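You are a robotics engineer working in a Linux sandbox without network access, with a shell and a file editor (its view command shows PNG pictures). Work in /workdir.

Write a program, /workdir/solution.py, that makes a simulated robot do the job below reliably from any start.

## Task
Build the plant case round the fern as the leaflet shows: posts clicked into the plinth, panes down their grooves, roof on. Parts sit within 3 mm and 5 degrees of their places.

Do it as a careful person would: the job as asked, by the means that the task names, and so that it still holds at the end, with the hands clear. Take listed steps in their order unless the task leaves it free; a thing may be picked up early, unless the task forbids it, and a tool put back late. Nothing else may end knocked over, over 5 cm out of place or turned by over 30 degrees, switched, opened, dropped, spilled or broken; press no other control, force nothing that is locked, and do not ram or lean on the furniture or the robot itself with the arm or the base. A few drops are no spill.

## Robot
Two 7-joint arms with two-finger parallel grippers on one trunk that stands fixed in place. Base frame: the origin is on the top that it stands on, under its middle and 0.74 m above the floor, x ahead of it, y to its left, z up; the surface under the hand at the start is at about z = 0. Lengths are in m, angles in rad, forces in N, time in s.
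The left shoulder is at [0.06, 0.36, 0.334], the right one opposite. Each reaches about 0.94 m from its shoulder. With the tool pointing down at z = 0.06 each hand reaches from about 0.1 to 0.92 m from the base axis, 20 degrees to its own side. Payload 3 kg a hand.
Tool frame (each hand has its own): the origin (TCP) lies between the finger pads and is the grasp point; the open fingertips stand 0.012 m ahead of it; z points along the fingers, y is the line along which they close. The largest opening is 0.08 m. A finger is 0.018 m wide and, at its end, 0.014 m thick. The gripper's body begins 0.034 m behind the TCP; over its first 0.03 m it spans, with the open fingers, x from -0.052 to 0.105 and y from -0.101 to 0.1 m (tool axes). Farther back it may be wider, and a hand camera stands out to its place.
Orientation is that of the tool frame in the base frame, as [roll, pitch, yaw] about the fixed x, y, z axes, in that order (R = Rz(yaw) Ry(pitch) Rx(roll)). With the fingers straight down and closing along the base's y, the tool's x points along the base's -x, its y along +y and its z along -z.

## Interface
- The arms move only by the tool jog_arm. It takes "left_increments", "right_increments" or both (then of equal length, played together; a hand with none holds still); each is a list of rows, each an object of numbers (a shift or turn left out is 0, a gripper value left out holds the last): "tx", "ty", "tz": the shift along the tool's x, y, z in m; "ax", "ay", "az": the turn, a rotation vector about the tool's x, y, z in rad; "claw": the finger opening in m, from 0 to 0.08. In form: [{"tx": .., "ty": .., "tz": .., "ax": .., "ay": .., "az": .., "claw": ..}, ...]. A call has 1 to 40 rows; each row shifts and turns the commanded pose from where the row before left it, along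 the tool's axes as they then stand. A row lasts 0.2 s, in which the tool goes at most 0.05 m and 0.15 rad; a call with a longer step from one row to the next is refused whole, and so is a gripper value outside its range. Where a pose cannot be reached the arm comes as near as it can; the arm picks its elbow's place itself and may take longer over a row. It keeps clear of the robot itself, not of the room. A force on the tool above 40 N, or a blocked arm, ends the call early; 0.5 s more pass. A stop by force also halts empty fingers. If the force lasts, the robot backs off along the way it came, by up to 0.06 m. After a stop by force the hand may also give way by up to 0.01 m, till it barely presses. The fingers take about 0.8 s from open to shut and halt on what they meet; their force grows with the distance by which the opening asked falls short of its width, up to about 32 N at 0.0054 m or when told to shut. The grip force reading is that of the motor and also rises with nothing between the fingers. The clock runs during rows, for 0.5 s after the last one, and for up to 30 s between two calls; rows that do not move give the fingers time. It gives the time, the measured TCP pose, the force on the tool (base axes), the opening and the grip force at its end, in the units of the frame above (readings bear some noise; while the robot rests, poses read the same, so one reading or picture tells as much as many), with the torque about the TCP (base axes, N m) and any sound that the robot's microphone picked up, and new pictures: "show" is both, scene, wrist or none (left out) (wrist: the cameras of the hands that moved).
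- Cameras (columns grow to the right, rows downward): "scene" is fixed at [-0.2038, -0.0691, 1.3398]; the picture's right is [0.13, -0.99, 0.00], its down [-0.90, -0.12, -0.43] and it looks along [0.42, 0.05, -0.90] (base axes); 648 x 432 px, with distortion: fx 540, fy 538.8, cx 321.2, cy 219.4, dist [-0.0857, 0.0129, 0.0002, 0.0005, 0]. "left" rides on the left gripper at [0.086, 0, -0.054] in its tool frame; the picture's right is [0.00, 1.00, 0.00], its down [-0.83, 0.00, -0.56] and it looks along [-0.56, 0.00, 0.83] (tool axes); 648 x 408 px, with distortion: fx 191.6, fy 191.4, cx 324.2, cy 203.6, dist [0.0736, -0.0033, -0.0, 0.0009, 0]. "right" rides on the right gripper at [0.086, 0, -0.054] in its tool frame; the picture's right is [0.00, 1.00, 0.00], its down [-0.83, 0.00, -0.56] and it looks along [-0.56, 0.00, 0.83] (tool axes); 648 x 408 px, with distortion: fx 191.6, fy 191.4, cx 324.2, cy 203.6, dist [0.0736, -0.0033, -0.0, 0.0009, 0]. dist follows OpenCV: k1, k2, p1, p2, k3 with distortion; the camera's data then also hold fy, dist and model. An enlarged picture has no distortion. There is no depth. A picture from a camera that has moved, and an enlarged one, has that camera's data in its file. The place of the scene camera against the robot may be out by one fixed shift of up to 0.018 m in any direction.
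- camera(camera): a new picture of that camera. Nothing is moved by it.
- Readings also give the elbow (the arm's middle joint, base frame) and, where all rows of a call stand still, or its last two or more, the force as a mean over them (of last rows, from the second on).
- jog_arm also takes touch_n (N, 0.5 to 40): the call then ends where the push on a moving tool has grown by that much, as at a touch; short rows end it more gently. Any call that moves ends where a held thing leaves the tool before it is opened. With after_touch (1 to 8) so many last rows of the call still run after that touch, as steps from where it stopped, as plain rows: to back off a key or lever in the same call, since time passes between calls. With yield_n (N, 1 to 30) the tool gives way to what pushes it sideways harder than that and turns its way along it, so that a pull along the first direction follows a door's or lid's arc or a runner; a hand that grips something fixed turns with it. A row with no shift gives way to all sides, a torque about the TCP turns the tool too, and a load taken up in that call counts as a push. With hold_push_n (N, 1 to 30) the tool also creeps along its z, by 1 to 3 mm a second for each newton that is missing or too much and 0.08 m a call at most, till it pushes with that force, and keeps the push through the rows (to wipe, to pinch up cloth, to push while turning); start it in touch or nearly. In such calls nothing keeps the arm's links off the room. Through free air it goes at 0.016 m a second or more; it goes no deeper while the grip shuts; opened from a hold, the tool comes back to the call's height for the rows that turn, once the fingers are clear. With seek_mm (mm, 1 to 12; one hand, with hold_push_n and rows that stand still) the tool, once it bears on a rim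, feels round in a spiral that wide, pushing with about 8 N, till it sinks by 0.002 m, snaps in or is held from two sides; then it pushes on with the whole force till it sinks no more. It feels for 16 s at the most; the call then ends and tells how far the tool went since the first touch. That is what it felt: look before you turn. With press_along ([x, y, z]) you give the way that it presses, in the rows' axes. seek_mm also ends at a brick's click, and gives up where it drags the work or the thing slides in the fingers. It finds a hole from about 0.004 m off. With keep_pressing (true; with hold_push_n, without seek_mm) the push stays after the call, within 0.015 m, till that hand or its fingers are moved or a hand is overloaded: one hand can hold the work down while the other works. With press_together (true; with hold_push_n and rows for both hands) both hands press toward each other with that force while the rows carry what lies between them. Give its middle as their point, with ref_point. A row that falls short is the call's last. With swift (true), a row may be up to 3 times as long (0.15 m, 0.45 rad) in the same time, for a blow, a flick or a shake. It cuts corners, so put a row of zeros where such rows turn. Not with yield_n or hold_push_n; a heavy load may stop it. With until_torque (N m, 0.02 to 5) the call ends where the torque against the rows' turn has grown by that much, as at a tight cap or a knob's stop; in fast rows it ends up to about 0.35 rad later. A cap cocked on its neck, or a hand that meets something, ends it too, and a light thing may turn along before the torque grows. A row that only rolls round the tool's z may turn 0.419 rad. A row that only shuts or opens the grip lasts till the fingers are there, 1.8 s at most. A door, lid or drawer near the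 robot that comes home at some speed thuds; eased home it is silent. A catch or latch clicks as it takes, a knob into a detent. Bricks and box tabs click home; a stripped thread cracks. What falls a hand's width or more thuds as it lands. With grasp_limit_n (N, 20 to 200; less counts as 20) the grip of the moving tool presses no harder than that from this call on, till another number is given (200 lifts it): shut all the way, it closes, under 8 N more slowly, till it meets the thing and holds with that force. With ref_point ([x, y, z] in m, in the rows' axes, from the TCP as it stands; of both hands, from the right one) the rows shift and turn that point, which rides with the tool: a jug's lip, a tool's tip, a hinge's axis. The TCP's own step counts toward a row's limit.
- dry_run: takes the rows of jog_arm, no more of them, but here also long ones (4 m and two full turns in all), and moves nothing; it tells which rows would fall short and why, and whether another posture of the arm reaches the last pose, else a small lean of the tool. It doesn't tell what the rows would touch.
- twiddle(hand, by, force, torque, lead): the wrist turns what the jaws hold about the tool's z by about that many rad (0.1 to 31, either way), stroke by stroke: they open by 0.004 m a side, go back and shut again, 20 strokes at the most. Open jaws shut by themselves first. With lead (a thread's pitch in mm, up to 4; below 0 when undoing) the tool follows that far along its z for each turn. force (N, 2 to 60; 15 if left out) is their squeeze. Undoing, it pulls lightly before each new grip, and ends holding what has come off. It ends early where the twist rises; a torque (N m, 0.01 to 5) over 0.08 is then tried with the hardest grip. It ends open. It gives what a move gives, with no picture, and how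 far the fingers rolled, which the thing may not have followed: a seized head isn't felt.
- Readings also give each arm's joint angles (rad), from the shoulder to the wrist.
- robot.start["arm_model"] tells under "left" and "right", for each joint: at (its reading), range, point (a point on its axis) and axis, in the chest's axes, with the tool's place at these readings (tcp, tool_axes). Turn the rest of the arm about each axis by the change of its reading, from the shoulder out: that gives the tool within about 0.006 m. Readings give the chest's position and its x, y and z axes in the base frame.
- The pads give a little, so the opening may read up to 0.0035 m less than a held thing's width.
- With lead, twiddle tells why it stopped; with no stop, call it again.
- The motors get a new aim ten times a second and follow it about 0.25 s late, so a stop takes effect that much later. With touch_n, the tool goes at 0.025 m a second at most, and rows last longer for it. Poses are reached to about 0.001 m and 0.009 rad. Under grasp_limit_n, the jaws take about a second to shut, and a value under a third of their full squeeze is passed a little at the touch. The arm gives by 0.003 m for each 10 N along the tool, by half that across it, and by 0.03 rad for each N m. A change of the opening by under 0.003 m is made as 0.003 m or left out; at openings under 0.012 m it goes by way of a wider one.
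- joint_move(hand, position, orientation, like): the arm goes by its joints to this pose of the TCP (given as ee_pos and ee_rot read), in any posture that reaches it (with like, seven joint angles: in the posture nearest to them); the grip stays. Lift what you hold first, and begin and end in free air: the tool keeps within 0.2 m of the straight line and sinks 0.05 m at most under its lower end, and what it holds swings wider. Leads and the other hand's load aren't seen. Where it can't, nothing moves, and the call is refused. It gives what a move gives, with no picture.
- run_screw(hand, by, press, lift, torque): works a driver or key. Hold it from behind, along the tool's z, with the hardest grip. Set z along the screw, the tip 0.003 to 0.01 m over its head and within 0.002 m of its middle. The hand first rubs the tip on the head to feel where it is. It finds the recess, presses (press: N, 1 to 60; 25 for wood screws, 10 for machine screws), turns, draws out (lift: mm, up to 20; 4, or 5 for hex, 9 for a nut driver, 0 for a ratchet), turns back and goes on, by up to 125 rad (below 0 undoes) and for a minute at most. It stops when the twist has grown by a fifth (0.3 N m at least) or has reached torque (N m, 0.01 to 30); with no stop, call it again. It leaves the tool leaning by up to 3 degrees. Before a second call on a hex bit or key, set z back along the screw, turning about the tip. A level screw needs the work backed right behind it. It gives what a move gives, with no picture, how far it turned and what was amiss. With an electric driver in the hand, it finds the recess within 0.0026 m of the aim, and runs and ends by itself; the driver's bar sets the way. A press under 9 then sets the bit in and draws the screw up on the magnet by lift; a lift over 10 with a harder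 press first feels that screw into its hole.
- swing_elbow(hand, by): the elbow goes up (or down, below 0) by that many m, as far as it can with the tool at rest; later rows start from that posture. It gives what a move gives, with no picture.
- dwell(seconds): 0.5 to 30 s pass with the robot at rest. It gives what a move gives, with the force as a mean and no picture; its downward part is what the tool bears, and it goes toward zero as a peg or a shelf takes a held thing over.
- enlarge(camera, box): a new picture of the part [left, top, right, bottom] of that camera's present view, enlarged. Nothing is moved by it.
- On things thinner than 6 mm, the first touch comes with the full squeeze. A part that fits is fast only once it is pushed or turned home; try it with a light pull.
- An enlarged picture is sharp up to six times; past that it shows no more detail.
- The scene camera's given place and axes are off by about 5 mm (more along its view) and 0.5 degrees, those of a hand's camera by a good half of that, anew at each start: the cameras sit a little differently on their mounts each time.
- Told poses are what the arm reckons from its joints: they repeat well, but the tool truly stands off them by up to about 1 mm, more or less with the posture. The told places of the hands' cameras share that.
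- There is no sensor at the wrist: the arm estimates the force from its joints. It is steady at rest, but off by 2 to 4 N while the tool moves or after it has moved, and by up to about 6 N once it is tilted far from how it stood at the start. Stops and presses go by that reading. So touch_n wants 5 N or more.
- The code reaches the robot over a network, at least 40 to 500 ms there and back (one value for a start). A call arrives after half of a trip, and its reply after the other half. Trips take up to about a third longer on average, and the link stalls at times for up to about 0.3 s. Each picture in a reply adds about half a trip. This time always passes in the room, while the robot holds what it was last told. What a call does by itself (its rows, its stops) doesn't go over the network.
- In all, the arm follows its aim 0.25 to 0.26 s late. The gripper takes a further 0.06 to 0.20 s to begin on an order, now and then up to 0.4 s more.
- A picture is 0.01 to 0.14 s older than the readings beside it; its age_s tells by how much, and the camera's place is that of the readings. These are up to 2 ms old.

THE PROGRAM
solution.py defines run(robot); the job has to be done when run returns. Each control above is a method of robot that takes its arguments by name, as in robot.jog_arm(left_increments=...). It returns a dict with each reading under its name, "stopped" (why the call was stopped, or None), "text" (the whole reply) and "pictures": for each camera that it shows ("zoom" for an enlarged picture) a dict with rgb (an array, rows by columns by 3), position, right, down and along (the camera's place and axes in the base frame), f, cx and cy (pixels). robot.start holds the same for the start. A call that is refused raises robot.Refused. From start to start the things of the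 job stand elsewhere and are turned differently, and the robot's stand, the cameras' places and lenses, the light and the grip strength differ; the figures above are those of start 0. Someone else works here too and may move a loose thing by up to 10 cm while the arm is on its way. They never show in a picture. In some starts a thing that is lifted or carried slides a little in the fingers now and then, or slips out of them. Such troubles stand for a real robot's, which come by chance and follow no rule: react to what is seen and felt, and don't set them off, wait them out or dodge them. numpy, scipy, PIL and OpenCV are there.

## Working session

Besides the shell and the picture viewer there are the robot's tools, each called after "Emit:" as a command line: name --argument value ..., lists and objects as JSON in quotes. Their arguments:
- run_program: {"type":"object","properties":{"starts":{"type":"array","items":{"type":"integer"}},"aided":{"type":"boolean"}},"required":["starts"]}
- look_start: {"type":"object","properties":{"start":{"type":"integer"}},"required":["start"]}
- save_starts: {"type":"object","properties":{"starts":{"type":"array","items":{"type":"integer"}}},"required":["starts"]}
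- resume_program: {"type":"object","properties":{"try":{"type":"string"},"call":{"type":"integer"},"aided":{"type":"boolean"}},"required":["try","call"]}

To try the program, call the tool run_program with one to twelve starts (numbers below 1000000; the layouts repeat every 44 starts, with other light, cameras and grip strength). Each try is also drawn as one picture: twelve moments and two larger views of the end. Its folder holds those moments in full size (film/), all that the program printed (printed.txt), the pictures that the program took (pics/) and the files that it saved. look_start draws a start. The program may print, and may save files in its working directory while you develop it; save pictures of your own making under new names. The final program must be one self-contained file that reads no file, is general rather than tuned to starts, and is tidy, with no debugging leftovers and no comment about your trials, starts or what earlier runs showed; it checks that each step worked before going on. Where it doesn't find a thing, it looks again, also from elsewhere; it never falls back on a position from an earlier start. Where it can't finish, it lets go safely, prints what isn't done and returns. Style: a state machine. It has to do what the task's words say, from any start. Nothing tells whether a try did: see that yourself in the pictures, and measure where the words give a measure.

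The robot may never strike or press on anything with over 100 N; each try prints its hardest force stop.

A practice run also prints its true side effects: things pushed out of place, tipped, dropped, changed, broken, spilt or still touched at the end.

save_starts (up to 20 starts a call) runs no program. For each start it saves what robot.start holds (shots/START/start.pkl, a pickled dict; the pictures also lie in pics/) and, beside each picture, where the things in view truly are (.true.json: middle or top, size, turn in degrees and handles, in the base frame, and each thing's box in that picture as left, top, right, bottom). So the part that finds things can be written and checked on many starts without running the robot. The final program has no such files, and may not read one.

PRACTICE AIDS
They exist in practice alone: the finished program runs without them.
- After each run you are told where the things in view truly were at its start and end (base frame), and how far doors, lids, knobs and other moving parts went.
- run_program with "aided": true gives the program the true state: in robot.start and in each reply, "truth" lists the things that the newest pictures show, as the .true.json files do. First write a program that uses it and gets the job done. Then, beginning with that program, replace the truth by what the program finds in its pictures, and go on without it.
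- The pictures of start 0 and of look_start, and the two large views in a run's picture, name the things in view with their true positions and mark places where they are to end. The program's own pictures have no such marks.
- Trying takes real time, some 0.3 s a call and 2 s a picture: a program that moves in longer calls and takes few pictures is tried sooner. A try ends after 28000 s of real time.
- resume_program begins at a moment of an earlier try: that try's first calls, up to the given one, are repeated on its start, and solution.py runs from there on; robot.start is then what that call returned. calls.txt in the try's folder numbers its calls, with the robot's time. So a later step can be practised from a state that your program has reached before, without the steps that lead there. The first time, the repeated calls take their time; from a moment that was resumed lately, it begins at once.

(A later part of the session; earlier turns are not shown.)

```bash
cd /workdir && cat dev/m2_vision.py
```

```text
# ---------------------------------------------------------------- shapes

class Shape:
    """What a thing looks like: straight edges, round sides, and the convex solids that hide what is behind them."""

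    def __init__(self):
        self.edges, self.rounds, self.solids = np.zeros((0, 2, 3)), [], []

    def line(self, points):
        points = np.array(points, float)
        self.edges = np.vstack([self.edges, np.stack([points[:-1], points[1:]], 1)])

    def square(self, x, y, half_x, half_y, z):
        self.line([(x + a * half_x, y + b * half_y, z) for a, b in CORNERS + CORNERS[:1]])

    def circle(self, radius, z):
        angle = np.linspace(0, 2 * np.pi, 37)
        self.line(np.c_[radius * np.cos(angle), radius * np.sin(angle), np.full(37, z)])

    def box(self, x, y, half_x, half_y, bottom, top, edges=True):
        self.solids.append((np.vstack([np.eye(3), -np.eye(3)]),
                            np.array([x + half_x, y + half_y, top, half_x - x, half_y - y, -bottom])))
        if edges:
            self.square(x, y, half_x, half_y, bottom)
            self.square(x, y, half_x, half_y, top)
            for a, b in CORNERS:
                self.line([(x + a * half_x, y + b * half_y, z) for z in (bottom, top)])

    def drum(self, bottom, low_radius, top, high_radius, edges=True):
        angle = np.arange(16) * np.pi / 8
        slope = (high_radius - low_radius) / (top - bottom)
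        self.solids.append((np.vstack([np.c_[np.cos(angle), np.sin(angle), np.full(16, -slope)], EZ, -EZ]),
                            np.r_[np.full(16, 0.98 * low_radius - slope * bottom), top, -bottom]))
        if edges:
            self.circle(low_radius, bottom)
            self.circle(high_radius, top)
            self.rod(EZ * bottom, EZ * top, low_radius, high_radius)

    def rod(self, a, b, radius_a, radius_b):
        self.rounds.append((np.array(a), np.array(b), radius_a, radius_b))

    def add(self, other, pose, edges=True):
        """Takes in another shape at a pose; without its edges it only hides."""
        for normals, offsets in other.solids:
            normals = normals @ pose[:3, :3].T
            self.solids.append((normals, offsets + normals @ pose[:3, 3]))
        if edges:
            self.edges = np.vstack([self.edges, carry(pose, other.edges)])

    def outline(self, eye):
        """All edges, with the outlines that the round sides have from there."""
        edges = [self.edges]
        for a, b, radius_a, radius_b in self.rounds:
            axis = unit(b - a)
            height = (eye - a) @ axis
            out = eye - a - height * axis
            cosine = (radius_a + (radius_b - radius_a) * height / np.linalg.norm(b - a)) / np.linalg.norm(out)
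            for side in (-1, 1) if abs(cosine) < 0.95 else ():
                radial = cosine * unit(out) + side * np.sqrt(1 - cosine ** 2) * np.cross(axis, unit(out))
                edges.append([[a + radius_a * radial, b + radius_b * radial]])
        return np.vstack(edges)

    def hides(self, eye, points):
        hidden = np.zeros(len(points), bool)
        for normals, offsets in self.solids:
            room, rate = offsets - 0.0003 - points @ normals.T, (eye - points) @ normals.T + 1e-12
            cut = room / rate
            hidden |= np.where(rate < 0, cut, 0).max(1) < np.where(rate > 0, cut, 1).min(1)
        return hidden


CORNERS = [(1, 1), (-1, 1), (-1, -1), (1, -1)]
PLINTH_HALF, PLINTH_TOP, RING_TOP = (0.0966, 0.0766), 0.022, 0.0296
SOCKET = np.array([0.08, 0.06])
POST_HEIGHT, PEG_HEIGHT, PANE_HEIGHT = 0.150, 0.015, 0.131
ROOF_HALF = (0.0937, 0.0737)


def plinth_shape():
    shape = Shape()
    shape.box(0, 0, *PLINTH_HALF, 0, PLINTH_TOP - 0.0002)
    for corner in CORNERS:
        shape.square(*SOCKET * corner, 0.0062, 0.0062, PLINTH_TOP)
    for radius in (0.0254, 0.0292):
        shape.circle(radius, RING_TOP)
    return shape


def fern_shape():
    shape = Shape()
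    shape.drum(0, 0.0238, 0.0367, 0.0261, edges=False)
    shape.circle(0.0238, 0)
    shape.rod(EZ * 0, EZ * 0.0367, 0.0238, 0.0261)
    shape.drum(0.0367, 0.0274, 0.0502, 0.0275)
    shape.circle(0.0244, 0.0502)
    shape.drum(0.058, 0.018, 0.098, 0.018, edges=False)
    return shape


def peg_shape():
    shape = Shape()
    shape.box(0, 0, 0.0055, 0.0055, 0, PEG_HEIGHT)
    return shape


def post_shape():
    """Four bars round a core, on a peg; their bevels make them look a little short and thin."""
    shape = peg_shape()
    shape.box(0, 0, 0.0045, 0.0045, PEG_HEIGHT, 0.149, edges=False)
    for a, b in CORNERS:
        shape.box(0.00585 * a, 0.00585 * b, 0.00295, 0.00295, 0.0153, 0.149)
    for quarter in range(4):
        shape.line(carry(upright((0, 0, 0.149), quarter * 90 * DEG), [(0.0045, -0.0025, 0), (0.0045, 0.0025, 0)]))
    return shape


def pane_shape(half):
    shape = Shape()
    shape.box(0, 0, half - 0.0073, 0.0039, 0.1175, 0.1301)
    for side in (-1, 1):
        shape.box(side * (half - 0.0041), 0, 0.0038, 0.0017, 0, 0.1304)
    return shape


def roof_shape():
    shape = Shape()
    shape.box(0, 0, *ROOF_HALF, 0, 0.011)
    for a, b in CORNERS:
        shape.rod((0.0857 * a, 0.0657 * b, 0.0121), (0.028 * a, 0, 0.0485), 0.002, 0.002)
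    for side in (-1, 1):
        shape.line([(x, 0.0039 * side, 0.049) for x in (-0.026, 0.026)])
    shape.drum(0.056, 0.011, 0.076, 0.011, edges=False)
    return shape


def gripper_shape(opening):
    shape = Shape()
    shape.box(0, 0, 0.023, 0.11, -0.15, -0.031, edges=False)
    for side in (-1, 1):
        shape.box(0, side * (opening / 2 + 0.007), 0.0115, 0.0085, -0.04, 0.0135, edges=False)
        shape.box(0, side * (opening / 2 + 0.014), 0.013, 0.012, -0.04, -0.006, edges=False)
        shape.box(0, side * (opening / 2 + 0.017), 0.013, 0.015, -0.04, -0.018, edges=False)
    return shape


class Body:
    """A shape at a pose: in the base frame, or in the tool's if it is held. Doubt: of the shift, then of the turn."""

    def __init__(self, shape, pose, doubt=None, held=False):
        self.shape, self.pose, self.doubt, self.held = shape, pose, doubt, held
        self.support = self.seen = 0.0


# ---------------------------------------------------------------- pictures

def nudge(change, pivot=np.zeros(3)):
    """The small motion (shift, turn) about a pivot, as a pose."""
    rotation = turn(change[3:])
    return frame(change[:3] + pivot - rotation @ pivot, rotation)


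def motion_rates(levers):
    """How points at these levers move with a small shift and turn: (points, 3, 6)."""
    return np.concatenate([np.tile(np.eye(3), (len(levers), 1, 1)),
                           np.cross(np.eye(3), levers[:, None]).transpose(0, 2, 1)], 2)


def pick_pixels(image, pixels):
    pixels = np.asarray(pixels, np.float32)
    return cv2.remap(image, pixels[..., 0], pixels[..., 1], cv2.INTER_LINEAR)


class View:
    """A picture of a hand's camera, with the tool's pose and opening at that time."""

    def __init__(self, picture, arm):
        self.rgb, self.arm = picture["rgb"].astype(np.float32), arm
        self.tool, self.gripper = arm.pose, gripper_shape(arm.opening)
        axes = np.array([picture["right"], picture["down"], picture["along"]]).T
        self.told = frame(picture["position"], turn(turn_of(axes)))
        self.focal = np.array([picture["f"], picture.get("fy") or picture["f"]])
        self.centre = np.array([picture["cx"], picture["cy"]]) - 0.5
        self.lens = np.zeros(5) if picture.get("dist") is None else np.array(picture["dist"])
        self.size = np.array(self.rgb.shape[1::-1])
        smooth = cv2.GaussianBlur(self.rgb, (0, 0), 0.9)
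        slope = cv2.Scharr(smooth, -1, 1, 0) / 32 + 1j * cv2.Scharr(smooth, -1, 0, 1) / 32
        double = (slope ** 2).mean(2)
        self.grain = 0.8 + 2.5 * np.sqrt(np.median(np.abs(double)))
        self.contrast = np.dstack([double.real, double.imag]).astype(np.float32)
        self.edginess = self.contrast / (np.abs(double) + (1.5 * self.grain) ** 2)[..., None].astype(np.float32)

    @property
    def camera(self):
        return self.told @ self.arm.mount

    def pixels(self, points):
        """Where points, given in the camera's frame, show in the picture."""
        x, y = np.moveaxis(points[..., :2] / np.maximum(points[..., 2:], 1e-3), -1, 0)
        k1, k2, p1, p2, k3 = self.lens
        square = np.minimum(x * x + y * y, 6)
        gain = 1 + square * (k1 + square * (k2 + square * k3))
        return np.stack([x * gain + 2 * p1 * x * y + p2 * (square + 2 * x * x),
                         y * gain + 2 * p2 * x * y + p1 * (square + 2 * y * y)], -1) * self.focal + self.centre

    def covers(self, pixels, margin=4):
        return ((pixels > margin) & (pixels < self.size - 1 - margin)).all(-1)


# ---------------------------------------------------------------- fitting shapes to pictures

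MOUNT_UNKNOWN = np.array([0.003] * 3 + [0.006] * 3)
MOUNT_KNOWN = np.array([0.0002] * 3 + [0.001] * 3)
STANCE_DOUBT = np.array([0.0005] * 3 + [0.001] * 3)


class Trace:
    """The visible edge points of one body in one view, and how they move with the unknowns of a fit."""

    def __init__(self, fit, view, body):
        self.view, self.body = view, body
        camera, pose = fit.camera(view), fit.placed(view, body)
        local = inverse(camera) @ pose
        edges = body.shape.outline(inverse(local)[:3, 3])
        ends = carry(local, edges)
        length = np.linalg.norm(np.diff(view.pixels(ends), axis=1)[:, 0], axis=1)
        counts = np.clip(length / 5, 1, 150).astype(int)
        edge = np.repeat(np.arange(len(edges)), counts)
        share = (np.arange(len(edge)) - np.repeat(np.cumsum(counts) - counts, counts) + 0.5) / counts[edge]
        points = ends[edge, 0] + share[:, None] * (ends[edge, 1] - ends[edge, 0])
        keep = view.covers(view.pixels(points)) & (points[:, 2] > 0.02)
        for shape, place in [(view.gripper, view.tool)] + [(b.shape, fit.placed(view, b)) for b in fit.bodies + fit.others]:
            back = inverse(place) @ camera
            keep[keep] = ~shape.hides(back[:3, 3], carry(back, points[keep]))
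        points, edge = points[keep], edge[keep]
        self.pixels = view.pixels(points)
        lens = np.stack([view.pixels(points + 1e-5 * axis) - self.pixels for axis in np.eye(3)], 2) / 1e-5
        along = (lens @ unit(ends[edge, 1] - ends[edge, 0])[..., None])[..., 0]
        self.normals = unit(along[:, ::-1] * [1, -1] + 1e-9)
        self.double = np.c_[self.normals[:, 0] ** 2 - self.normals[:, 1] ** 2, 2 * self.normals.prod(1)]
        self.scale = np.linalg.norm((self.normals[:, None] @ lens)[:, 0], axis=1)
        self.sigma = np.hypot(0.4, 0.00022 * self.scale)
        shown = np.bincount(edge, minlength=len(edges))[edge]
        self.weight = np.minimum(length / counts, 5)[edge] / 30 / np.sqrt(np.maximum(1, shown / 6))
        self.rates = np.zeros((len(points), 2, fit.state.size))
        self.rates[..., :6] = -lens @ motion_rates(points)
        parent = view.tool if body.held else np.eye(4)
        moved = [(fit.slot[body], parent, fit.pivot(body))]
        for slot, axes, pivot in moved + ([] if body.held else [(fit.slot[view], parent, view.tool[:3, 3])]):
            to_camera = inverse(camera) @ axes
            levers = carry(inverse(to_camera), points) - pivot
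            self.rates[..., 6 * slot:6 * slot + 6] = lens @ to_camera[:3, :3] @ motion_rates(levers)

    def scores(self, changes, blur):
        """How well the edges lie on the picture's after each of the changes."""
        some = slice(None, None, 1 + len(self.pixels) // 250)
        image = cv2.GaussianBlur(self.view.edginess, (0, 0), float(np.clip(blur * np.median(self.scale), 0.5, 12)))
        pixels = self.pixels[some] + np.moveaxis(self.rates[some] @ changes.T, 2, 0)
        return (pick_pixels(image, pixels) * self.double[some]).sum(2) @ self.weight[some] * some.step

    def match(self, change, reach):
        """For each point: the way along its normal to the nearest edge in the picture, and how sure that is."""
        steps = np.linspace(-1, 1, 25)[None] * (reach * self.sigma[:, None] + 0.8)
        start = self.pixels + self.rates @ change
        spots = start[:, None] + steps[..., None] * self.normals[:, None]
        power = (pick_pixels(self.view.contrast, spots) * self.double[:, None]).sum(2)
        strength = np.sqrt(np.maximum(power, 0))
        before, middle, after = strength[:, :-2], strength[:, 1:-1], strength[:, 2:]
        sure = middle ** 2 / (middle ** 2 + (1.5 * self.view.grain) ** 2) * ((middle > before) & (middle >= after))
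        best = np.argmax(sure * np.sqrt(middle) * np.exp(-2.5 * np.linspace(-1, 1, 25)[1:-1] ** 2), 1)
        rows = np.arange(len(best))
        a, b, c = before[rows, best], middle[rows, best], after[rows, best]
        fine = np.clip(0.5 * (a - c) / np.minimum(a - 2 * b + c, -1e-6), -0.5, 0.5) * (steps[:, 1] - steps[:, 0])
        return steps[rows, best + 1] + fine + ((start - self.pixels) * self.normals).sum(1), sure[rows, best]


class Fit:
    """Lays bodies onto the edges in views of one hand. The camera's mount and the arm's true stance give a little."""

    def __init__(self, views, bodies, others=(), mount_doubt=MOUNT_KNOWN):
        self.views, self.bodies, self.others = views, list(bodies), list(others)
        self.slot, doubts = {}, [mount_doubt]
        for k, view in enumerate(views):
            if k == 0 or gap(view.tool, views[k - 1].tool)[0] > 0.03:
                doubts.append(STANCE_DOUBT)
            self.slot[view] = len(doubts) - 1
        for body in self.bodies:
            self.slot[body] = len(doubts)
            doubts.append(np.maximum(body.doubt, 1e-6))
        self.doubt = np.concatenate(doubts)
        self.state = np.zeros(len(self.doubt))
        self.random = np.random.default_rng(0)

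    def part(self, key):
        return self.state.reshape(-1, 6)[self.slot[key]] if key in self.slot else np.zeros(6)

    @property
    def mount_change(self):
        return nudge(self.state[:6])

    def camera(self, view):
        return view.camera @ self.mount_change

    def pivot(self, body):
        middle = np.zeros(3) if body.held else carry(body.pose, body.shape.edges.mean((0, 1)))
        return middle + self.part(body)[:3]

    def own(self, body):
        return nudge(self.part(body), self.pivot(body) - self.part(body)[:3]) @ body.pose

    def placed(self, view, body):
        """The body's pose in the base frame, as the arm reckons it in this view."""
        return (view.tool if body.held else nudge(self.part(view), view.tool[:3, 3])) @ self.own(body)

    def traces(self):
        traces = [Trace(self, view, body) for view in self.views for body in self.bodies]
        return [trace for trace in traces if len(trace.pixels) > 3]

    def search(self, traces):
        """The change of the unknowns, within their doubts, that lays these traces best onto edges."""
        spread = np.median(np.concatenate([np.linalg.norm(t.rates * self.doubt, axis=(1, 2)) / t.scale for t in traces]))
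        best = np.zeros((1, len(self.doubt)))
        for width, keep in ((1.2, 24), (0.3, 8), (0.1, 1)):
            draws = self.random.normal(size=(2400 // len(best), len(best), len(self.doubt))) * width
            draws[0] = 0
            draws = (best + draws).reshape(-1, len(self.doubt))
            score = sum(trace.scores(draws * self.doubt, spread * width / 7) for trace in traces)
            best = draws[np.argsort(-score * np.exp(-0.002 * (draws ** 2).sum(1)))[:keep]]
        return best[0] * self.doubt

    def solve(self, traces, matches, change):
        """Robust least squares for the change of the unknowns."""
        rates = np.vstack([(t.normals[:, None] @ t.rates)[:, 0] / t.sigma[:, None] for t in traces]) * self.doubt
        wanted = np.concatenate([way / t.sigma for t, (way, _) in zip(traces, matches)])
        weight = np.concatenate([t.weight * sure for t, (_, sure) in zip(traces, matches)])
        miss = np.zeros(len(wanted)) if change is None else wanted
        for _ in range(6):
            weighted = rates.T * (weight / (1 + miss ** 2 / 2))
            normal = weighted @ rates + np.eye(len(self.doubt))
            step = np.linalg.solve(normal, weighted @ wanted - self.state / self.doubt)
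            miss = wanted - rates @ step
        self.state += step * self.doubt

    def run(self):
        """Moves the bodies to where the last view shows them, and notes how much of their edges was found."""
        traces = self.traces()
        if traces:
            groups = {}
            for trace in traces:
                groups.setdefault((trace.body, self.slot[trace.view]), []).append(trace)
            changes = {key: self.search(group) for key, group in groups.items()}
            self.solve(traces, [t.match(changes[t.body, self.slot[t.view]], 4) for t in traces], None)
        still = np.zeros(len(self.state))
        for reach in (5, 3.5, 3):
            traces = self.traces()
            if traces:
                self.solve(traces, [trace.match(still, reach) for trace in traces], still)
        traces = self.traces()
        poses = [self.own(body) if body.held else self.placed(self.views[-1], body) for body in self.bodies]
        for body, pose in zip(self.bodies, poses):
            found = body.seen = 0.0
            for trace in traces:
                if trace.body is body:
                    way, sure = trace.match(still, 3)
                    found += trace.weight @ (sure * np.exp(-(way / trace.sigma) ** 2 / 4))
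                    body.seen += trace.weight.sum()
            body.pose, body.support = pose, found / max(body.seen, 1.0)
        self.last = traces
        return self
```

```bash
cd /workdir && cat dev/m2b_find.py dev/rec.py; cat tools/ed.py dev/vt2.py
```

```text
# ---------------------------------------------------------------- finding things by their colours

GREEN, CLAY, LEAF, BRASS, WARM, DARK, PAPER, WEIGHT = range(8)
CELL = 0.003
CARVE = 0.1             # green counts by its harmonic mean, so one view that misses it carves it away
BENCH = np.array([[-0.26, -0.72], [0.78, 0.75]])


def ramp(value, low, high):
    return np.clip((value - low) / (high - low), 0, 1)


def colour_layers(view):
    """How much each pixel looks like each material, times what the pixel counts for."""
    level = np.log(cv2.GaussianBlur(view.rgb, (0, 0), 0.7) + 10)
    level -= np.median(level[::4, ::4].reshape(-1, 3), 0)
    red, blue, light = level[..., 0] - level[..., 1], level[..., 2] - level[..., 1], level[..., 1]
    grid = np.mgrid[2:view.size[0]:4, 2:view.size[1]:4].T
    rays = cv2.undistortPoints(((grid - view.centre) / view.focal).reshape(-1, 1, 2), np.eye(3), view.lens)[:, 0]
    camera = inverse(view.tool) @ view.camera
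    free = ~view.gripper.hides(camera[:3, 3], carry(camera, np.c_[rays, np.ones(len(rays))]))
    weight = cv2.resize(cv2.erode(free.reshape(grid.shape[:2]).astype(np.float32), None), tuple(view.size))
    layers = [ramp(-red - 0.65 * blue - 0.14 * np.minimum(light, 0), 0.07, 0.17) * ramp(blue, -0.45, -0.3),
              ramp(red, 0.22, 0.34) * ramp(blue, -0.6, -0.4),
              ramp(-red, 0.1, 0.25) * ramp(-blue, 0.2, 0.35),
              ramp(-blue, 0.3, 0.55) * ramp(red, -0.05, 0.05),
              ramp(red - blue, -0.08, 0.25),
              ramp(-light, 0.3, 1.0),
              ramp(light - cv2.GaussianBlur(light, (0, 0), 25), 0.0, 0.2) * ramp(red - blue, 0.25, 0.15),
              np.ones_like(red)]
    layers = np.dstack(layers).astype(np.float32)
    layers[..., GREEN] = 1 / (layers[..., GREEN] + CARVE)
    return layers * weight[..., None]


def full_score(marks):
    return 255 * np.maximum(marks[:, 4], 0).sum()


class Survey:
    """Several wide views, projected onto level sheets above the bench, on which things are sought by their marks."""

    def __init__(self, views):
        self.views, self.layers, self.sheets = views, [colour_layers(view) for view in views], {}
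        self.grid = np.moveaxis(np.mgrid[BENCH[0, 0]:BENCH[1, 0]:CELL, BENCH[0, 1]:BENCH[1, 1]:CELL], 0, 2)

    def sheet(self, level):
        if level not in self.sheets:
            points = np.dstack([self.grid, np.full(self.grid.shape[:2], level * 0.005)]).astype(np.float32)
            total = 0
            for view, layers in zip(self.views, self.layers):
                local = carry(inverse(view.camera).astype(np.float32), points)
                pixels = view.pixels(local)
                nearness = (0.3 / np.linalg.norm(local, axis=2, keepdims=True)) ** 2
                total = total + np.dstack([pick_pixels(half, pixels) for half in np.dsplit(layers, 2)]) * nearness
            sheet = np.moveaxis(total / (total[..., WEIGHT:] + 0.03), 2, 0).astype(np.float32, order="C")
            sheet[GREEN] = 1 / (sheet[GREEN] + (1 - sheet[WEIGHT]) * 2) - CARVE
            self.sheets[level] = np.round(np.clip(sheet[:WEIGHT], 0, 1) * 255).astype(np.uint8)
        return self.sheets[level]

    def nearest_views(self, point):
        views = [view for view in self.views if view.covers(view.pixels(carry(inverse(view.camera), point)), 20)]
        return sorted(views, key=lambda view: np.linalg.norm(view.camera[:3, 3] - point))[:3]

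    def score(self, marks, pose):
        """How well the marks show at one pose."""
        total = 0.0
        for point, (material, weight) in zip(carry(pose, marks[:, :3]), marks[:, 3:]):
            i, j = np.clip(np.round((point[:2] - BENCH[0]) / CELL).astype(int), 0, np.array(self.grid.shape[:2]) - 1)
            total += weight * self.sheet(round(point[2] / 0.005))[int(material)][i, j]
        return total / full_score(marks)

    def find(self, marks, rests, count=1, taken=()):
        """The best (score, pose) pairs for marks (x, y, z, material, weight) among the rests, anywhere on the bench."""
        border = 45
        rows, columns = np.array(self.grid.shape[:2]) - 2 * border
        best, which = np.full((rows, columns), -np.inf, np.float32), np.zeros((rows, columns), int)
        for k, rest in enumerate(rests):
            score = np.zeros((rows, columns), np.float32)
            for (x, y, z), (material, weight) in zip(carry(rest, marks[:, :3]), marks[:, 3:]):
                i, j = border + round(x / CELL), border + round(y / CELL)
                sheet = self.sheet(round(z / 0.005))[int(material)]
                score += np.multiply(sheet[i:i + rows, j:j + columns], weight, dtype=np.float32)
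            which[score > best] = k
            best = np.maximum(best, score)
        places = np.dstack([self.grid[border:-border, border:-border], np.zeros((rows, columns))])
        if len(taken):
            best[block_distance(places + 0.001 * UP, taken) <= 0] = -np.inf
        found = []
        for _ in range(count if rests else 0):
            at = np.unravel_index(np.argmax(best), best.shape)
            found.append((best[at] / full_score(marks), shifted(rests[which[at]], places[at])))
            best[np.linalg.norm(places - places[at], axis=2) < 0.03] = -np.inf
        return found


def spots(material, weight, points):
    """Marks at these points that share one weight."""
    return np.array([(*point, material, weight / len(points)) for point in points])


def round_about(radius, z, count=8, x=0.0, y=0.0):
    return [(x + radius * np.cos(a), y + radius * np.sin(a), z) for a in np.arange(count) * 2 * np.pi / count]


def turned(rest, period, step):
    return [upright((0, 0, 0), yaw * DEG) @ rest for yaw in np.arange(0, period, step)]


PLINTH_MARKS = np.vstack([
    spots(WARM, 1, round_about(0.0273, 0.029, 12)),
    spots(WARM, -1, round_about(0.04, PLINTH_TOP) + [(0.06 * a, 0.045 * b, PLINTH_TOP) for a, b in CORNERS]),
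    spots(DARK, 1, [(*SOCKET * corner, PLINTH_TOP) for corner in CORNERS]),
    spots(DARK, -1, [(*(SOCKET - back) * corner, PLINTH_TOP) for corner in CORNERS for back in 0.016 * np.eye(2)])])
FERN_MARKS = np.vstack([
    spots(CLAY, 2, [point for z in (0.008, 0.022, 0.036) for point in round_about(0.016, z, 6)]),
    spots(CLAY, -1.5, round_about(0.04, 0.025) + [(0, 0, -0.02), (0, 0, 0.075)]),
    spots(LEAF, 1, [(0, 0, z) for z in (0.07, 0.08, 0.09)])])
POST_MARKS = np.vstack([
    spots(GREEN, 1, [(0, 0, z) for z in (0.03, 0.06, 0.09, 0.12)]),
    spots(GREEN, 1, round_about(0.006, 0.148, 4)),
    spots(GREEN, -1.5, round_about(0.021, 0.148) + round_about(0.021, 0.1, 4) + [(0, 0, 0.175)])])
ROOF_MARKS = np.vstack([
    spots(GREEN, 2, [(x, 0.067 * b, 0.011) for x in np.linspace(-0.085, 0.085, 5) for b in (-1, 1)]
          + [(0.087 * a, y, 0.011) for y in (-0.035, 0, 0.035) for a in (-1, 1)]),
    spots(GREEN, -2, [(x, y * b, 0.011) for x in (-0.05, 0, 0.05) for y in (0.045, 0.084) for b in (-1, 1)]
          + [(x * a, y, 0.011) for y in (-0.03, 0.03) for x in (0.062, 0.104) for a in (-1, 1)]),
    spots(BRASS, 1, round_about(0.004, 0.066, 4))])
LEAFLET_HALF, LEAFLET_SLOPE = 0.21, 0.51
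LEAFLET_MARKS = np.vstack([
    spots(PAPER, 1, [(0.004, y, 0.008) for y in np.linspace(-0.13, 0.13, 9)]),
    spots(PAPER, -1, [(-0.012, y, 0.0) for y in np.linspace(-0.13, 0.13, 9)])])
LEAFLET_ENDS = np.vstack([
    spots(PAPER, inside, [(0.004 + LEAFLET_SLOPE * z, side * (LEAFLET_HALF - inside * off), z)
                          for side, off, z in product((-1, 1), (0.005, 0.011), np.linspace(0.01, 0.13, 5))])
    for inside in (1, -1)])


def pane_marks(half):
    rail = np.linspace(-half + 0.01, half - 0.01, 7)
    return np.vstack([
        spots(GREEN, 1, [(x, 0, 0.127) for x in rail]),
        spots(GREEN, 1, [(side * (half - 0.005), 0, z) for side in (-1, 1) for z in (0.04, 0.07, 0.1)]),
        spots(GREEN, -0.7, [(x, y, 0.131) for x in rail[1::2] for y in (-0.013, 0.013)]),
        spots(GREEN, -0.7, [(side * (half + 0.008), 0, z) for side in (-1, 1) for z in (0.1, 0.127)]),
        spots(GREEN, -0.3, [(x, 0, 0.07) for x in rail[2:5]])])

# ---- development only: records pictures and calls
import pickle, time, sys, warnings; warnings.simplefilter('ignore')
np.set_printoptions(precision=4,suppress=True,linewidth=200)
LOG=open('log.txt','w'); REC=[None]
def _pp(p): return '%s rot %s'%(np.round(p[:3,3]*1000,1),np.round(Rotation.from_matrix(p[:3,:3]).as_euler('xyz',degrees=True),2))
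def _s(x):
    if isinstance(x,Body): return '<%s %s%s sup %.2f/%.0f>'%(x.kind.name if hasattr(x,'kind') else 'case','held ' if x.held else '',_pp(x.pose),x.support,x.seen)
    if isinstance(x,np.ndarray) and x.shape==(4,4): return _pp(x)
    if isinstance(x,(float,np.floating)): return '%.4f'%x
    return str(x)
NAMES={'fern':'potted button fern','post':'corner post','roof':'hipped roof','long pane':'long pane','short pane':'short pane','case':'slate plinth'}
def TRACE(*a):
    print('  #',*[_s(x) for x in a],file=LOG,flush=True)
    r=REC[0]
    for x in a:
        if isinstance(x,Body) and r.last.get('truth'):
            k=getattr(x,'kind',None); P=r.job.arm.pose@x.pose if x.held else x.pose; c=carry(P,[0,0,k.size[2]/2 if k else .015])
            T=[t for t in r.last['truth'] if t['name']==NAMES[k.name if k else 'case']]
            if T:
                t=min(T,key=lambda t:np.linalg.norm(t['centre']-c))
                print('    truth',t['name'],t['centre'],'yaw',t['yaw'],'tilt',t['tilt'],'mine-true',np.round((c-t['centre'])*1000,1),'yaw %.1f tilt %.1f'%(yaw_of(P)/DEG,lean_of(P)/DEG),file=LOG,flush=True)
def FIT(f):
    r=REC[0]
    pickle.dump([(t.view.n,t.pixels,(lambda w,s:s*np.exp(-(w/t.sigma)**2/4))(*t.match(np.zeros(len(f.state)),3))) for t in f.last],open('f%03d.pkl'%r.n,'wb'))
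    return f
_vi=View.__init__
def _vi2(s,*a): _vi(s,*a); s.n=REC[0].n
View.__init__=_vi2
class Recorder:
    def __init__(s,robot):
        s.robot=robot; s.start=robot.start; s.Refused=robot.Refused; s.last=dict(robot.start); s.n=0; s.job=None; REC[0]=s; s.seen={}
    def __getattr__(s,name):
        def call(**kw):
            f=sys._getframe(1); names=[]
            while f: names.append(f.f_code.co_name); f=f.f_back
            label=names[names.index('run')-1]
            s.n+=1
            try: r=getattr(s.robot,name)(**kw)
            except s.Refused as e: print(s.n,label,name,'REFUSED',e,{k:np.round(v,2) for k,v in kw.items() if k in('position','like')},'from',np.round(s.last[kw['hand']+'_joint angles'],2) if 'hand' in kw else '',file=LOG,flush=True); s.n-=1; raise
            s.last={**s.last,**r}
            for cam,pic in (r.get('pictures') or {}).items():
                p=dict(pic); p['rgb']=cv2.imencode('.png',pic['rgb'][:,:,::-1])[1]; hand=kw.get('camera',cam); j=s.job
                state=dict(plinth=j.plinth and j.plinth.pose,part=j.part and (j.part.kind.name,j.part.pose,j.part.held),built=[(b.kind.name,b.seat) for b in j.built],loose=[(b.kind.name,b.pose) for b in j.loose])
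                pickle.dump(dict(pic=p,hand=hand,label=label,state=state,mount=next((a.mount for a in j.arms if a.hand==hand),np.eye(4)),rep={k:v for k,v in s.last.items() if k not in('pictures','arm_model','text')}),open('v%03d.pkl'%s.n,'wb'))
            h=kw.get('hand') or ('left' if 'left_increments' in kw else 'right' if 'right_increments' in kw else None)
            how={k:v for k,v in kw.items() if k in('touch_n','box','camera')}
            if h:
                A=[a for a in s.job.arms if a.hand==h][0]; E=(np.array(r[h+'_ee_pos'])-(kw['position'] if 'position' in kw else A.aim[:3,3]))*1000
                how['e']=' '.join('%.1f'%e for e in E)
            if h: print(s.n,label,name[:3],h,'t',r['t'],r[h+'_ee_pos'],r[h+'_ee_rot'],'F',r[h+'_contact_force'],'o',r[h+'_opening'],how or '',(r['stopped'] or '').split(';')[0][:130],'HEARD '+r['heard'] if r.get('heard') else '',file=LOG,flush=True)
            else: print(s.n,label,name,how,'HEARD '+r['heard'] if r.get('heard') else '',file=LOG,flush=True)
            return r
        return call
_print=print
def print(*a,**k):
    _print(*a,**k)
    if 'file' not in k: _print('!!',*a,file=LOG,flush=True)
_tk=Job.take
def take(j):
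    if OFFSET and j.part.kind in PANES and j.part in j.loose:
        g=j.random.choice(OFFSET); print('test offset',g); j.part.pose=j.part.pose@frame(EX*g)
        j.arm.move(standoff(j.part.pose@j.grip.pose))
    return _tk(j)
Job.take=take; OFFSET=None
RESUME=None; FIRST='approach'; DROP=None; UNTIL=None
_sw=Arm.swing
def swing(a,q):
    j=a.job; D=j.__dict__.get('drop')
    if D and j.holds() and j.part.kind.name==D['kind'] and sum(b.kind is j.part.kind for b in j.built)==D['nth'] and not D.get('done'):
        D['done']=True
        p0=a.pose; _sw(a,a.posture+(q-a.posture)*D['frac']); v=a.pose[:3,:3].T@unit(a.pose[:3,3]-p0[:3,3])*0.012
        c=min(.08,j.grip.width+.016); a.jog([dict(tx=v[0],ty=v[1],tz=v[2],claw=c) for c in (c,c,c,c)]); a.aim=a.pose; a.grip(0.0)
        raise Trouble('dropped by the test')
    _sw(a,q)
Arm.swing=swing
def snapshot(j):
    ix=lambda L,x:[k for k,y in enumerate(L) if y is x][0]
    pickle.dump(dict(start=j.robot.start,plinth=j.plinth.pose,room=j.room,leaflet=j.leaflet,corner=j.corner,racks=j.racks,boards=j.boards,loose=[(ix(KINDS,p.kind),p.pose) for p in j.loose],built=[(ix(KINDS,p.kind),ix(p.kind.seats,p.seat),p.pose) for p in j.built],
        arms=[(a.mount,a.aim) for a in j.arms],n=j.robot.n,arm=j.arm and ix(j.arms,j.arm),last={k:v for k,v in j.robot.last.items() if k!='pictures'}) | dict(start=None),open('s%03d.pkl'%j.robot.n,'wb'))
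_ap=Job.approach
def approach(j):
    snapshot(j)
    if UNTIL and len(j.built)>=(UNTIL if UNTIL>0 else j.until) and not any(p.lies for p in j.loose) and not any(map(j.missing,KINDS)): print('enough'); return None
    return _ap(j)
Job.approach=approach
def run(robot):
    r=Recorder(robot)
    if RESUME:
        S=pickle.load(open('/workdir/runs/%s/s%03d.pkl'%RESUME,'rb')); r.start=pickle.load(open('/workdir/runs/%s/start.pkl'%RESUME[0],'rb')); r.last={**S['last'],**r.last}; r.n=S['n']
    pickle.dump(r.start,open('start.pkl','wb'))
    j=Job(r); r.job=j
    if DROP:
        g=np.random.default_rng(int(abs(sum(r.start['left_ee_pos']))*1e4)+int(r.start['pictures']['scene']['rgb'].sum())%1000); K=[k for k in KINDS if k.name==DROP][0]
        j.drop=dict(kind=DROP,nth=int(g.integers(min(2,len(K.seats)))),frac=g.uniform(.2,.7)); j.until=sum(len(k.seats) for k in KINDS[:KINDS.index(K)])+j.drop['nth']+1; print(j.drop)
    if RESUME:
        j.reply={**j.reply,**r.last}; j.plinth=Body(plinth_shape(),S['plinth']); j.leaflet=S.get('leaflet') or leaflet_blocks(S['room'][0][0]-.095,S['room'][0][1],S['room'][0][4]); j.corner=S.get('corner') or corner_blocks(*np.median([p[:2,3] for k,p in pickle.load(open('/workdir/runs/%s/s031.pkl'%RESUME[0],'rb'))['loose'] if KINDS[k] in PANES],0)); j.racks=S.get('racks') or [block(p,*RACKS[KINDS[k]]) for k,p in pickle.load(open('/workdir/runs/%s/s031.pkl'%RESUME[0],'rb'))['loose'] if KINDS[k] in RACKS]; j.loose=[Part(KINDS[k],p) for k,p in S['loose']]; j.calibrated=list(j.arms)
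        j.boards=S.get('boards') or [board_under([Part(KINDS[k],p) for k,p in pickle.load(open('/workdir/runs/%s/s031.pkl'%RESUME[0],'rb'))['loose'] if KINDS[k] in kinds],beyond) for kinds,beyond in BOARD_BEYOND.items()]
        for k,s,p in S['built']: b=Part(KINDS[k],p); b.seat=KINDS[k].seats[s]; j.built.append(b)
        for a,(m,aim) in zip(j.arms,S['arms']): a.mount,a.aim=m,aim
        j.arm=None if S['arm'] is None else j.arms[S['arm']]; j.begin=getattr(j,FIRST)
    j.run(); import resource; print('t',r.last['t'],'calls',r.n,'cpu %.0f'%time.process_time(),'MB',resource.getrusage(0).ru_maxrss//1024)
def sub(p,a,b,new):
    s=open(p).read(); i=s.index(a); j=s.index(b,i) if b else len(s); open(p,'w').write(s[:i]+new+s[j:])
def rep(p,a,b):
    s=open(p).read(); assert a in s,a; open(p,'w').write(s.replace(a,b))
H='/workdir/dev/m0_head.py'; M='/workdir/dev/m1_motion.py'; V='/workdir/dev/m2_vision.py'; F='/workdir/dev/m2b_find.py'; J='/workdir/dev/m4_job.py'; P='/workdir/dev/m3_parts.py'; R='/workdir/dev/rec.py'
exec(open('/workdir/dev/vt.py').read())
for m in ('m3_parts',): exec(open('/workdir/dev/%s.py'%m).read())
KIND={k.name:k for k in KINDS}
def lv(run,n):
    p='/workdir/runs/%s/v%03d.pkl'%(run,n); v=loadv(p); v.state=pickle.load(open(p,'rb'))['state']; v.n=n; return v
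def lvs(run,label=None):
    out=[]
    for p in sorted(glob.glob('/workdir/runs/%s/v*.pkl'%run)):
        d=pickle.load(open(p,'rb'))
        if label is None or d['label'] in label: out.append(lv(run,int(p[-7:-4])))
    return out
def logged(run,n,scale=1):
    v=lv(run,n); im=cv2.resize(v.rgb[:,:,::-1].astype(np.uint8),None,fx=scale,fy=scale,interpolation=cv2.INTER_CUBIC)
    for k in range(n,n+3):
        try: F=pickle.load(open('/workdir/runs/%s/f%03d.pkl'%(run,k),'rb'))
        except FileNotFoundError: continue
        hit=False
        for m,px,g in F:
            if m==n:
                hit=True
                for p,s in zip(px,g):
                    q=np.round((p+.5)*scale-.5).astype(int); im[q[1],q[0]]=im[q[1],q[0]+1]=(0,255,255) if s>.4 else (255,0,255)
        if hit: break
    cv2.putText(im,'%s %d %s'%(run,n,v.label),(4,14),0,.45,(255,255,0)); return im
```

```bash
cd /workdir && cat tools/lg.py; ls runs | tail -20; python3 tools/lg.py 034_start22 38 60 -a | cut -c1-220
```

```text
#!/usr/bin/env python3
# lg.py RUN [from] [to] [-a]: condensed log (notes only unless -a); -f shows survey finds; -c shows case truth
import sys,re
a=[x for x in sys.argv[1:] if x[0]!='-']; run=a[0]; lo=int(a[1]) if len(a)>1 else 0; hi=int(a[2]) if len(a)>2 else 10**9
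n=0; skip=False
for l in open('/workdir/runs/%s/log.txt'%run):
    m=re.match(r'(\d+) ',l)
    if m: n=int(m.group(1))
    if not lo<=n<=hi: continue
    if not l.startswith('    truth'): skip='# found' in l and '-f' not in sys.argv
    if skip or 'truth slate' in l and '-c' not in sys.argv: continue
    if m and '-a' not in sys.argv and not re.search('HEARD|stopped|REFUSED|left the',l): continue
    l=re.sub(r'\s+',' ',l).replace('[ ','[').replace(' ]',']').replace('the force on the tool changed by as much as was asked','touch')
    if '-c' not in sys.argv: l=re.sub(r'<case \[[^]]*\] rot \[[^]]*\] (sup [^>]*)>',r'<case \1>',l)
    print(('' if m else '%d'%n)+l[:230])
029_start29
030_start18
031_start27
032_start12
032_start17
032_start26
032_start29
032_start30
032_start34
032_start35
032_start36
032_start38
032_start39
032_start40
032_start5
033_start39
034_start19
034_start22
034_start31
034_start32
38 sight jog right t 94.0 [0.1209, -0.1641, 0.0673] [-3.14, -1.131, -2.62] F [-3.2, -1.6, 0.5] o 0.0739 {'touch_n': 10, 'e': '0.4 -0.4 0.4'} 
39 take jog right t 97.4 [0.0735, -0.1909, 0.0417] [-3.14, -1.131, -2.62] F [-2.1, -2.8, 1.5] o 0.0739 {'touch_n': 8, 'e': '0.1 0.0 0.2'} 
40 take jog right t 99.6 [0.0738, -0.1909, 0.0417] [-3.138, -1.131, -2.62] F [-2.2, -3.0, 2.0] o 0.0538 {'e': '0.4 0.0 0.2'} 
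41 take jog right t 101.4 [0.0734, -0.191, 0.0923] [3.141, -1.132, -2.618] F [-1.7, -1.2, -0.2] o 0.0499 {'e': '-0.0 -0.1 0.8'} 
42 carry_over joi right t 104.6 [0.3143, -0.1632, 0.2468] [-3.117, -0.771, -2.885] F [-0.8, -3.3, -2.1] o 0.047 {'e': '0.3 -0.1 0.9'} 
43 carry_over joi right t 106.6 [0.3819, -0.2866, 0.5234] [3.14, -0.39, -3.142] F [-0.6, -0.8, -2.7] o 0.047 {'e': '-0.0 0.0 0.6'} 
44 carry_over joi right t 110.1 [0.4132, 0.0199, 0.119] [-3.124, -1.14, -1.913] F [-4.8, -1.6, 17.4] o 0.0474 {'e': '-0.3 2.7 5.3'} 
45 carry_over enlarge {'camera': 'right', 'box': [105, 137, 535, 408]} 
45 # both <case sup 0.14/4> <fern held [-38.1 -0. 17.8] rot [-180. 65. -180.] sup 0.03/4> 
45 truth potted button fern [0.414, 0.017, 0.079] yaw -109.0 tilt 7 mine-true [-0.8 3. 48.5] yaw 71.3 tilt 0.5 
46 line_up jog right t 112.2 [0.4131, 0.0204, 0.1139] [-3.138, -1.135, -1.904] F [-6.1, -0.5, 23.2] o 0.0477 {'touch_n': 12, 'e': '-0.6 3.4 8.6'} 
47 back_out jog right t 115.1 [0.4135, 0.0193, 0.1141] [3.119, -1.127, -1.881] F [-3.8, -0.6, 3.0] o 0.0477 {'touch_n': 6, 'e': '0.4 -1.1 -7.8'} 
48 back_out jog right t 117.7 [0.4143, 0.0178, 0.1207] [-3.138, -1.14, -1.91] F [-1.4, -2.7, -1.9] o 0.0477 {'touch_n': 8, 'e': '1.2 -2.6 -1.2'} 
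49 back_out jog right t 120.5 [0.4139, 0.0181, 0.1252] [-3.138, -1.138, -1.91] F [-1.2, -2.6, -0.6] o 0.0477 {'touch_n': 6, 'e': '0.8 -2.3 -0.7'} 
50 line_up jog right t 122.4 [0.414, 0.0165, 0.1145] [-3.138, -1.14, -1.91] F [-3.0, -1.3, 1.2] o 0.0477 {'touch_n': 12, 'e': '0.6 -0.7 9.2'} stopped in row 2 (right hand): touch 
51 back_out jog right t 125.1 [0.4136, 0.0163, 0.1225] [-3.138, -1.138, -1.91] F [-0.8, -1.8, -1.6] o 0.0477 {'touch_n': 6, 'e': '0.3 -2.3 0.3'} 
52 back_out jog right t 127.8 [0.4139, 0.0162, 0.1268] [-3.138, -1.138, -1.91] F [-1.7, -2.2, -0.7] o 0.0477 {'touch_n': 6, 'e': '0.6 -2.4 0.6'} 
53 line_up jog right t 129.8 [0.4141, 0.0168, 0.1147] [-3.14, -1.138, -1.91] F [-2.7, -1.2, 0.2] o 0.0477 {'touch_n': 12, 'e': '0.7 -0.4 9.4'} stopped in row 2 (right hand): touch 
54 release jog right t 131.2 [0.4146, 0.0155, 0.1144] [-3.138, -1.138, -1.91] F [-2.5, -1.9, -0.4] o 0.0736 {'e': '1.3 -2.3 -0.2'} 
55 release jog right t 133.0 [0.4314, 0.0679, 0.14] [-3.128, -1.14, -1.911] F [-2.7, -1.6, -1.9] o 0.0736 {'e': '0.5 -1.4 0.0'} 
56 check enlarge {'camera': 'right', 'box': [164, 167, 484, 368]} 
57 check enlarge {'camera': 'right', 'box': [232, 167, 415, 281]} 
57 # check <case sup 0.61/43> <fern [414. 21.6 23.3] rot [-0.79 0.68 70.64] sup 0.46/60> [2.3 -0. 1.9] rot [-0.73 0.77 0.] 
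57 truth potted button fern [0.413, 0.021, 0.077] yaw -112.0 tilt 17 mine-true [0.5 1.4 -3.2] yaw 70.6 tilt 1.0 
57 # plan post right 1.2020 [0. 0. 122.] rot [180. -20. 180.] 
58 approach jog right t 138.8 [0.4314, 0.0678, 0.1398] [-3.128, -1.14, -1.913] F [-2.7, -1.4, -2.0] o 0.0397 {'e': '0.5 -1.5 -0.2'} 
59 approach joi right t 141.4 [0.4756, 0.171, 0.1884] [2.766, -0.213, -0.883] F [-1.3, -0.3, -0.9] o 0.0397 {'e': '0.2 0.4 -0.2'} 
60 approach joi right t 145.3 [0.258, 0.2245, 0.2029] [3.142, -0.349, 1.531] F [-0.7, -2.1, -1.5] o 0.0397 {'e': '-0.4 -0.1 -0.2'} 
```

```bash
cd /workdir && grep -n "regrip" runs/034_start19/log.txt | cut -c1-250 | head -40
```

```text
352:174 regrip jog right t 299.4 [0.3684, -0.058, 0.3899] [3.142, -0.005, -2.787] F [0.2, 1.0, -2.2] o 0.0041 {'touch_n': 10, 'e': '0.3 -0.3 0.3'}  
353:175 regrip joi right t 301.8 [0.2402, 0.0305, 0.1966] [3.14, -0.004, -3.138] F [-1.3, -0.3, -0.5] o 0.0041 {'e': '0.2 0.5 -0.4'}  
354:176 regrip jog right t 305.8 [0.2403, 0.0299, 0.1138] [3.141, -0.004, -3.138] F [0.4, 2.5, 0.2] o 0.0041 {'touch_n': 8, 'e': '0.3 -0.1 0.8'}  
355:177 regrip jog right t 306.9 [0.24, 0.03, 0.1134] [3.141, -0.004, -3.138] F [-0.3, 1.2, -0.1] o 0.013 {'e': '-0.0 0.0 0.4'}  
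356:178 regrip jog right t 307.9 [0.2399, 0.0301, 0.1222] [3.14, -0.004, -3.138] F [0.8, 0.8, -2.8] o 0.013 {'e': '-0.1 0.1 0.2'}  
357:179 regrip enlarge {'camera': 'right', 'box': [80, 81, 597, 408]} 
358:  # regrip <long pane [228.   30.8   0.3] rot [-0.07 -0.03  0.61] sup 0.60/0>
360:180 regrip jog right t 311.1 [0.2083, 0.0305, 0.1227] [3.141, -0.002, -3.138] F [1.2, -0.2, -2.7] o 0.013 {'e': '0.3 0.5 0.7'}  
361:181 regrip enlarge {'camera': 'right', 'box': [78, 81, 595, 406]} 
362:  # regrip <long pane [248.   32.9   1. ] rot [-0.1   0.33  3.52] sup 0.15/0>
364:182 regrip jog right t 313.2 [0.2287, 0.0301, 0.1226] [3.141, -0.004, -3.138] F [-0.5, 0.8, -1.1] o 0.013 {'e': '0.7 0.1 0.6'}  
365:183 regrip enlarge {'camera': 'right', 'box': [80, 81, 597, 407]} 
366:  # regrip <long pane [248.1  28.9  -0. ] rot [ 0.05 -0.    3.92] sup 0.08/0>
444:221 regrip jog right t 378.8 [0.3677, -0.0568, 0.3891] [3.141, 0.002, -2.78] F [-1.8, 0.7, -1.7] o 0.0041 {'touch_n': 10, 'e': '-0.1 -0.5 0.1'}  
445:222 regrip joi right t 381.3 [0.2402, 0.0303, 0.197] [-3.14, -0.002, 3.141] F [-0.3, 0.8, -2.3] o 0.0041 {'e': '0.2 0.3 -0.0'}  
446:223 regrip jog right t 385.4 [0.2401, 0.03, 0.1203] [-3.14, -0.002, 3.141] F [-0.9, 0.7, -0.8] o 0.0041 {'touch_n': 8, 'e': '0.1 0.0 7.3'} stopped in row 17 (right hand): the force on the tool changed by as much as was asked 
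447:224 regrip jog right t 386.6 [0.2403, 0.0303, 0.12] [-3.138, -0.004, 3.141] F [-1.6, -0.5, 0.7] o 0.0041 {'touch_n': 14, 'e': '0.3 0.3 7.0'} stopped in row 2 (right hand): the force on the tool changed by as much as was asked 
448:225 regrip jog right t 388.1 [0.2409, 0.0308, 0.1201] [-3.141, -0.005, -3.14] F [-0.2, -1.4, 3.4] o 0.0041 {'touch_n': 20, 'e': '0.9 0.8 7.1'} stopped in row 2 (right hand): the force on the tool changed by as much as was asked 
449:!! regrip: the long pane does not stand on its edge
473:241 regrip jog right t 425.7 [0.3675, -0.0557, 0.3892] [-3.138, 0.002, -2.775] F [-1.5, -1.5, -1.0] o 0.0041 {'touch_n': 10, 'e': '-0.3 -0.1 0.2'}  
474:242 regrip joi right t 428.2 [0.24, 0.0302, 0.1966] [-3.14, 0.0, -3.14] F [0.3, 0.7, -1.4] o 0.0041 {'e': '0.0 0.2 -0.4'}  
475:243 regrip jog right t 432.3 [0.2407, 0.0298, 0.1197] [-3.14, -0.002, -3.14] F [-0.4, 1.3, 2.0] o 0.0041 {'touch_n': 8, 'e': '0.7 -0.2 6.7'} stopped in row 17 (right hand): the force on the tool changed by as much as was asked 
476:244 regrip jog right t 433.6 [0.2405, 0.0302, 0.1194] [-3.135, -0.004, -3.14] F [-1.8, 1.0, 0.7] o 0.0041 {'touch_n': 14, 'e': '0.5 0.2 6.4'} stopped in row 2 (right hand): the force on the tool changed by as much as was asked 
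477:245 regrip jog right t 434.6 [0.2404, 0.0312, 0.1194] [-3.138, -0.002, -3.14] F [-2.4, -2.6, 17.8] o 0.0041 {'touch_n': 20, 'e': '0.4 1.2 6.4'}  
478:!! regrip: the long pane does not stand on its edge
502:261 regrip jog right t 474.6 [0.3683, -0.0557, 0.3896] [-3.14, -0.002, -2.78] F [-0.8, 2.3, -2.6] o 0.0041 {'touch_n': 10, 'e': '0.8 -0.7 0.6'}  
503:262 regrip joi right t 477.0 [0.2405, 0.0296, 0.1977] [-3.141, 0.005, 3.138] F [-2.0, 0.2, -1.1] o 0.0041 {'e': '0.5 -0.4 0.7'}  
504:263 regrip jog right t 481.1 [0.2405, 0.0299, 0.1195] [-3.14, 0.004, 3.14] F [0.0, 1.0, -1.5] o 0.0041 {'touch_n': 8, 'e': '0.5 -0.1 6.5'} stopped in row 17 (right hand): the force on the tool changed by as much as was asked 
505:264 regrip jog right t 482.4 [0.2404, 0.03, 0.1193] [-3.138, 0.002, 3.14] F [0.1, 0.0, 2.0] o 0.0041 {'touch_n': 14, 'e': '0.4 0.0 6.3'} stopped in row 2 (right hand): the force on the tool changed by as much as was asked 
506:265 regrip jog right t 483.5 [0.2407, 0.0312, 0.1192] [-3.136, 0.002, 3.14] F [-2.9, -3.8, 16.8] o 0.0041 {'touch_n': 20, 'e': '0.7 1.2 6.2'}  
507:!! regrip: the long pane does not stand on its edge
530:280 regrip jog right t 520.4 [0.367, -0.0548, 0.3893] [3.14, 0.004, -2.784] F [0.2, 1.4, -4.4] o 0.0041 {'touch_n': 10, 'e': '-0.3 -0.2 0.3'}  
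531:281 regrip joi right t 522.8 [0.2398, 0.0295, 0.1971] [-3.14, -0.003, -3.136] F [-2.0, 0.0, -2.0] o 0.0041 {'e': '-0.2 -0.5 0.1'}  
532:282 regrip jog right t 527.0 [0.2403, 0.0305, 0.1198] [-3.14, -0.002, -3.136] F [-1.2, 0.4, -0.7] o 0.0041 {'touch_n': 8, 'e': '0.3 0.5 6.8'} stopped in row 17 (right hand): the force on the tool changed by as much as was asked 
533:283 regrip jog right t 528.3 [0.2404, 0.0309, 0.1198] [-3.14, -0.003, -3.136] F [-1.1, -0.3, 1.1] o 0.0041 {'touch_n': 14, 'e': '0.4 0.9 6.8'} stopped in row 2 (right hand): the force on the tool changed by as much as was asked 
534:284 regrip jog right t 529.8 [0.2401, 0.0307, 0.1197] [-3.138, -0.002, -3.136] F [-0.5, -1.1, 0.3] o 0.0041 {'touch_n': 20, 'e': '0.1 0.7 6.7'} stopped in row 2 (right hand): the force on the tool changed by as much as was asked 
535:!! regrip: the long pane does not stand on its edge
558:299 regrip jog right t 566.6 [0.3683, -0.0566, 0.3895] [3.14, 0.005, -2.782] F [-1.8, 1.3, -2.6] o 0.0041 {'touch_n': 10, 'e': '0.3 -0.5 0.5'}  
559:300 regrip joi right t 569.1 [0.241, 0.0299, 0.1974] [3.138, 0.0, 3.14] F [-1.4, 0.2, -0.6] o 0.0041 {'e': '1.0 -0.1 0.4'}  
560:301 regrip jog right t 573.2 [0.2408, 0.0302, 0.1197] [3.14, -0.002, 3.141] F [0.1, -0.3, 1.4] o 0.0041 {'touch_n': 8, 'e': '0.8 0.2 6.7'} stopped in row 17 (right hand): the force on the tool changed by as much as was asked 
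```

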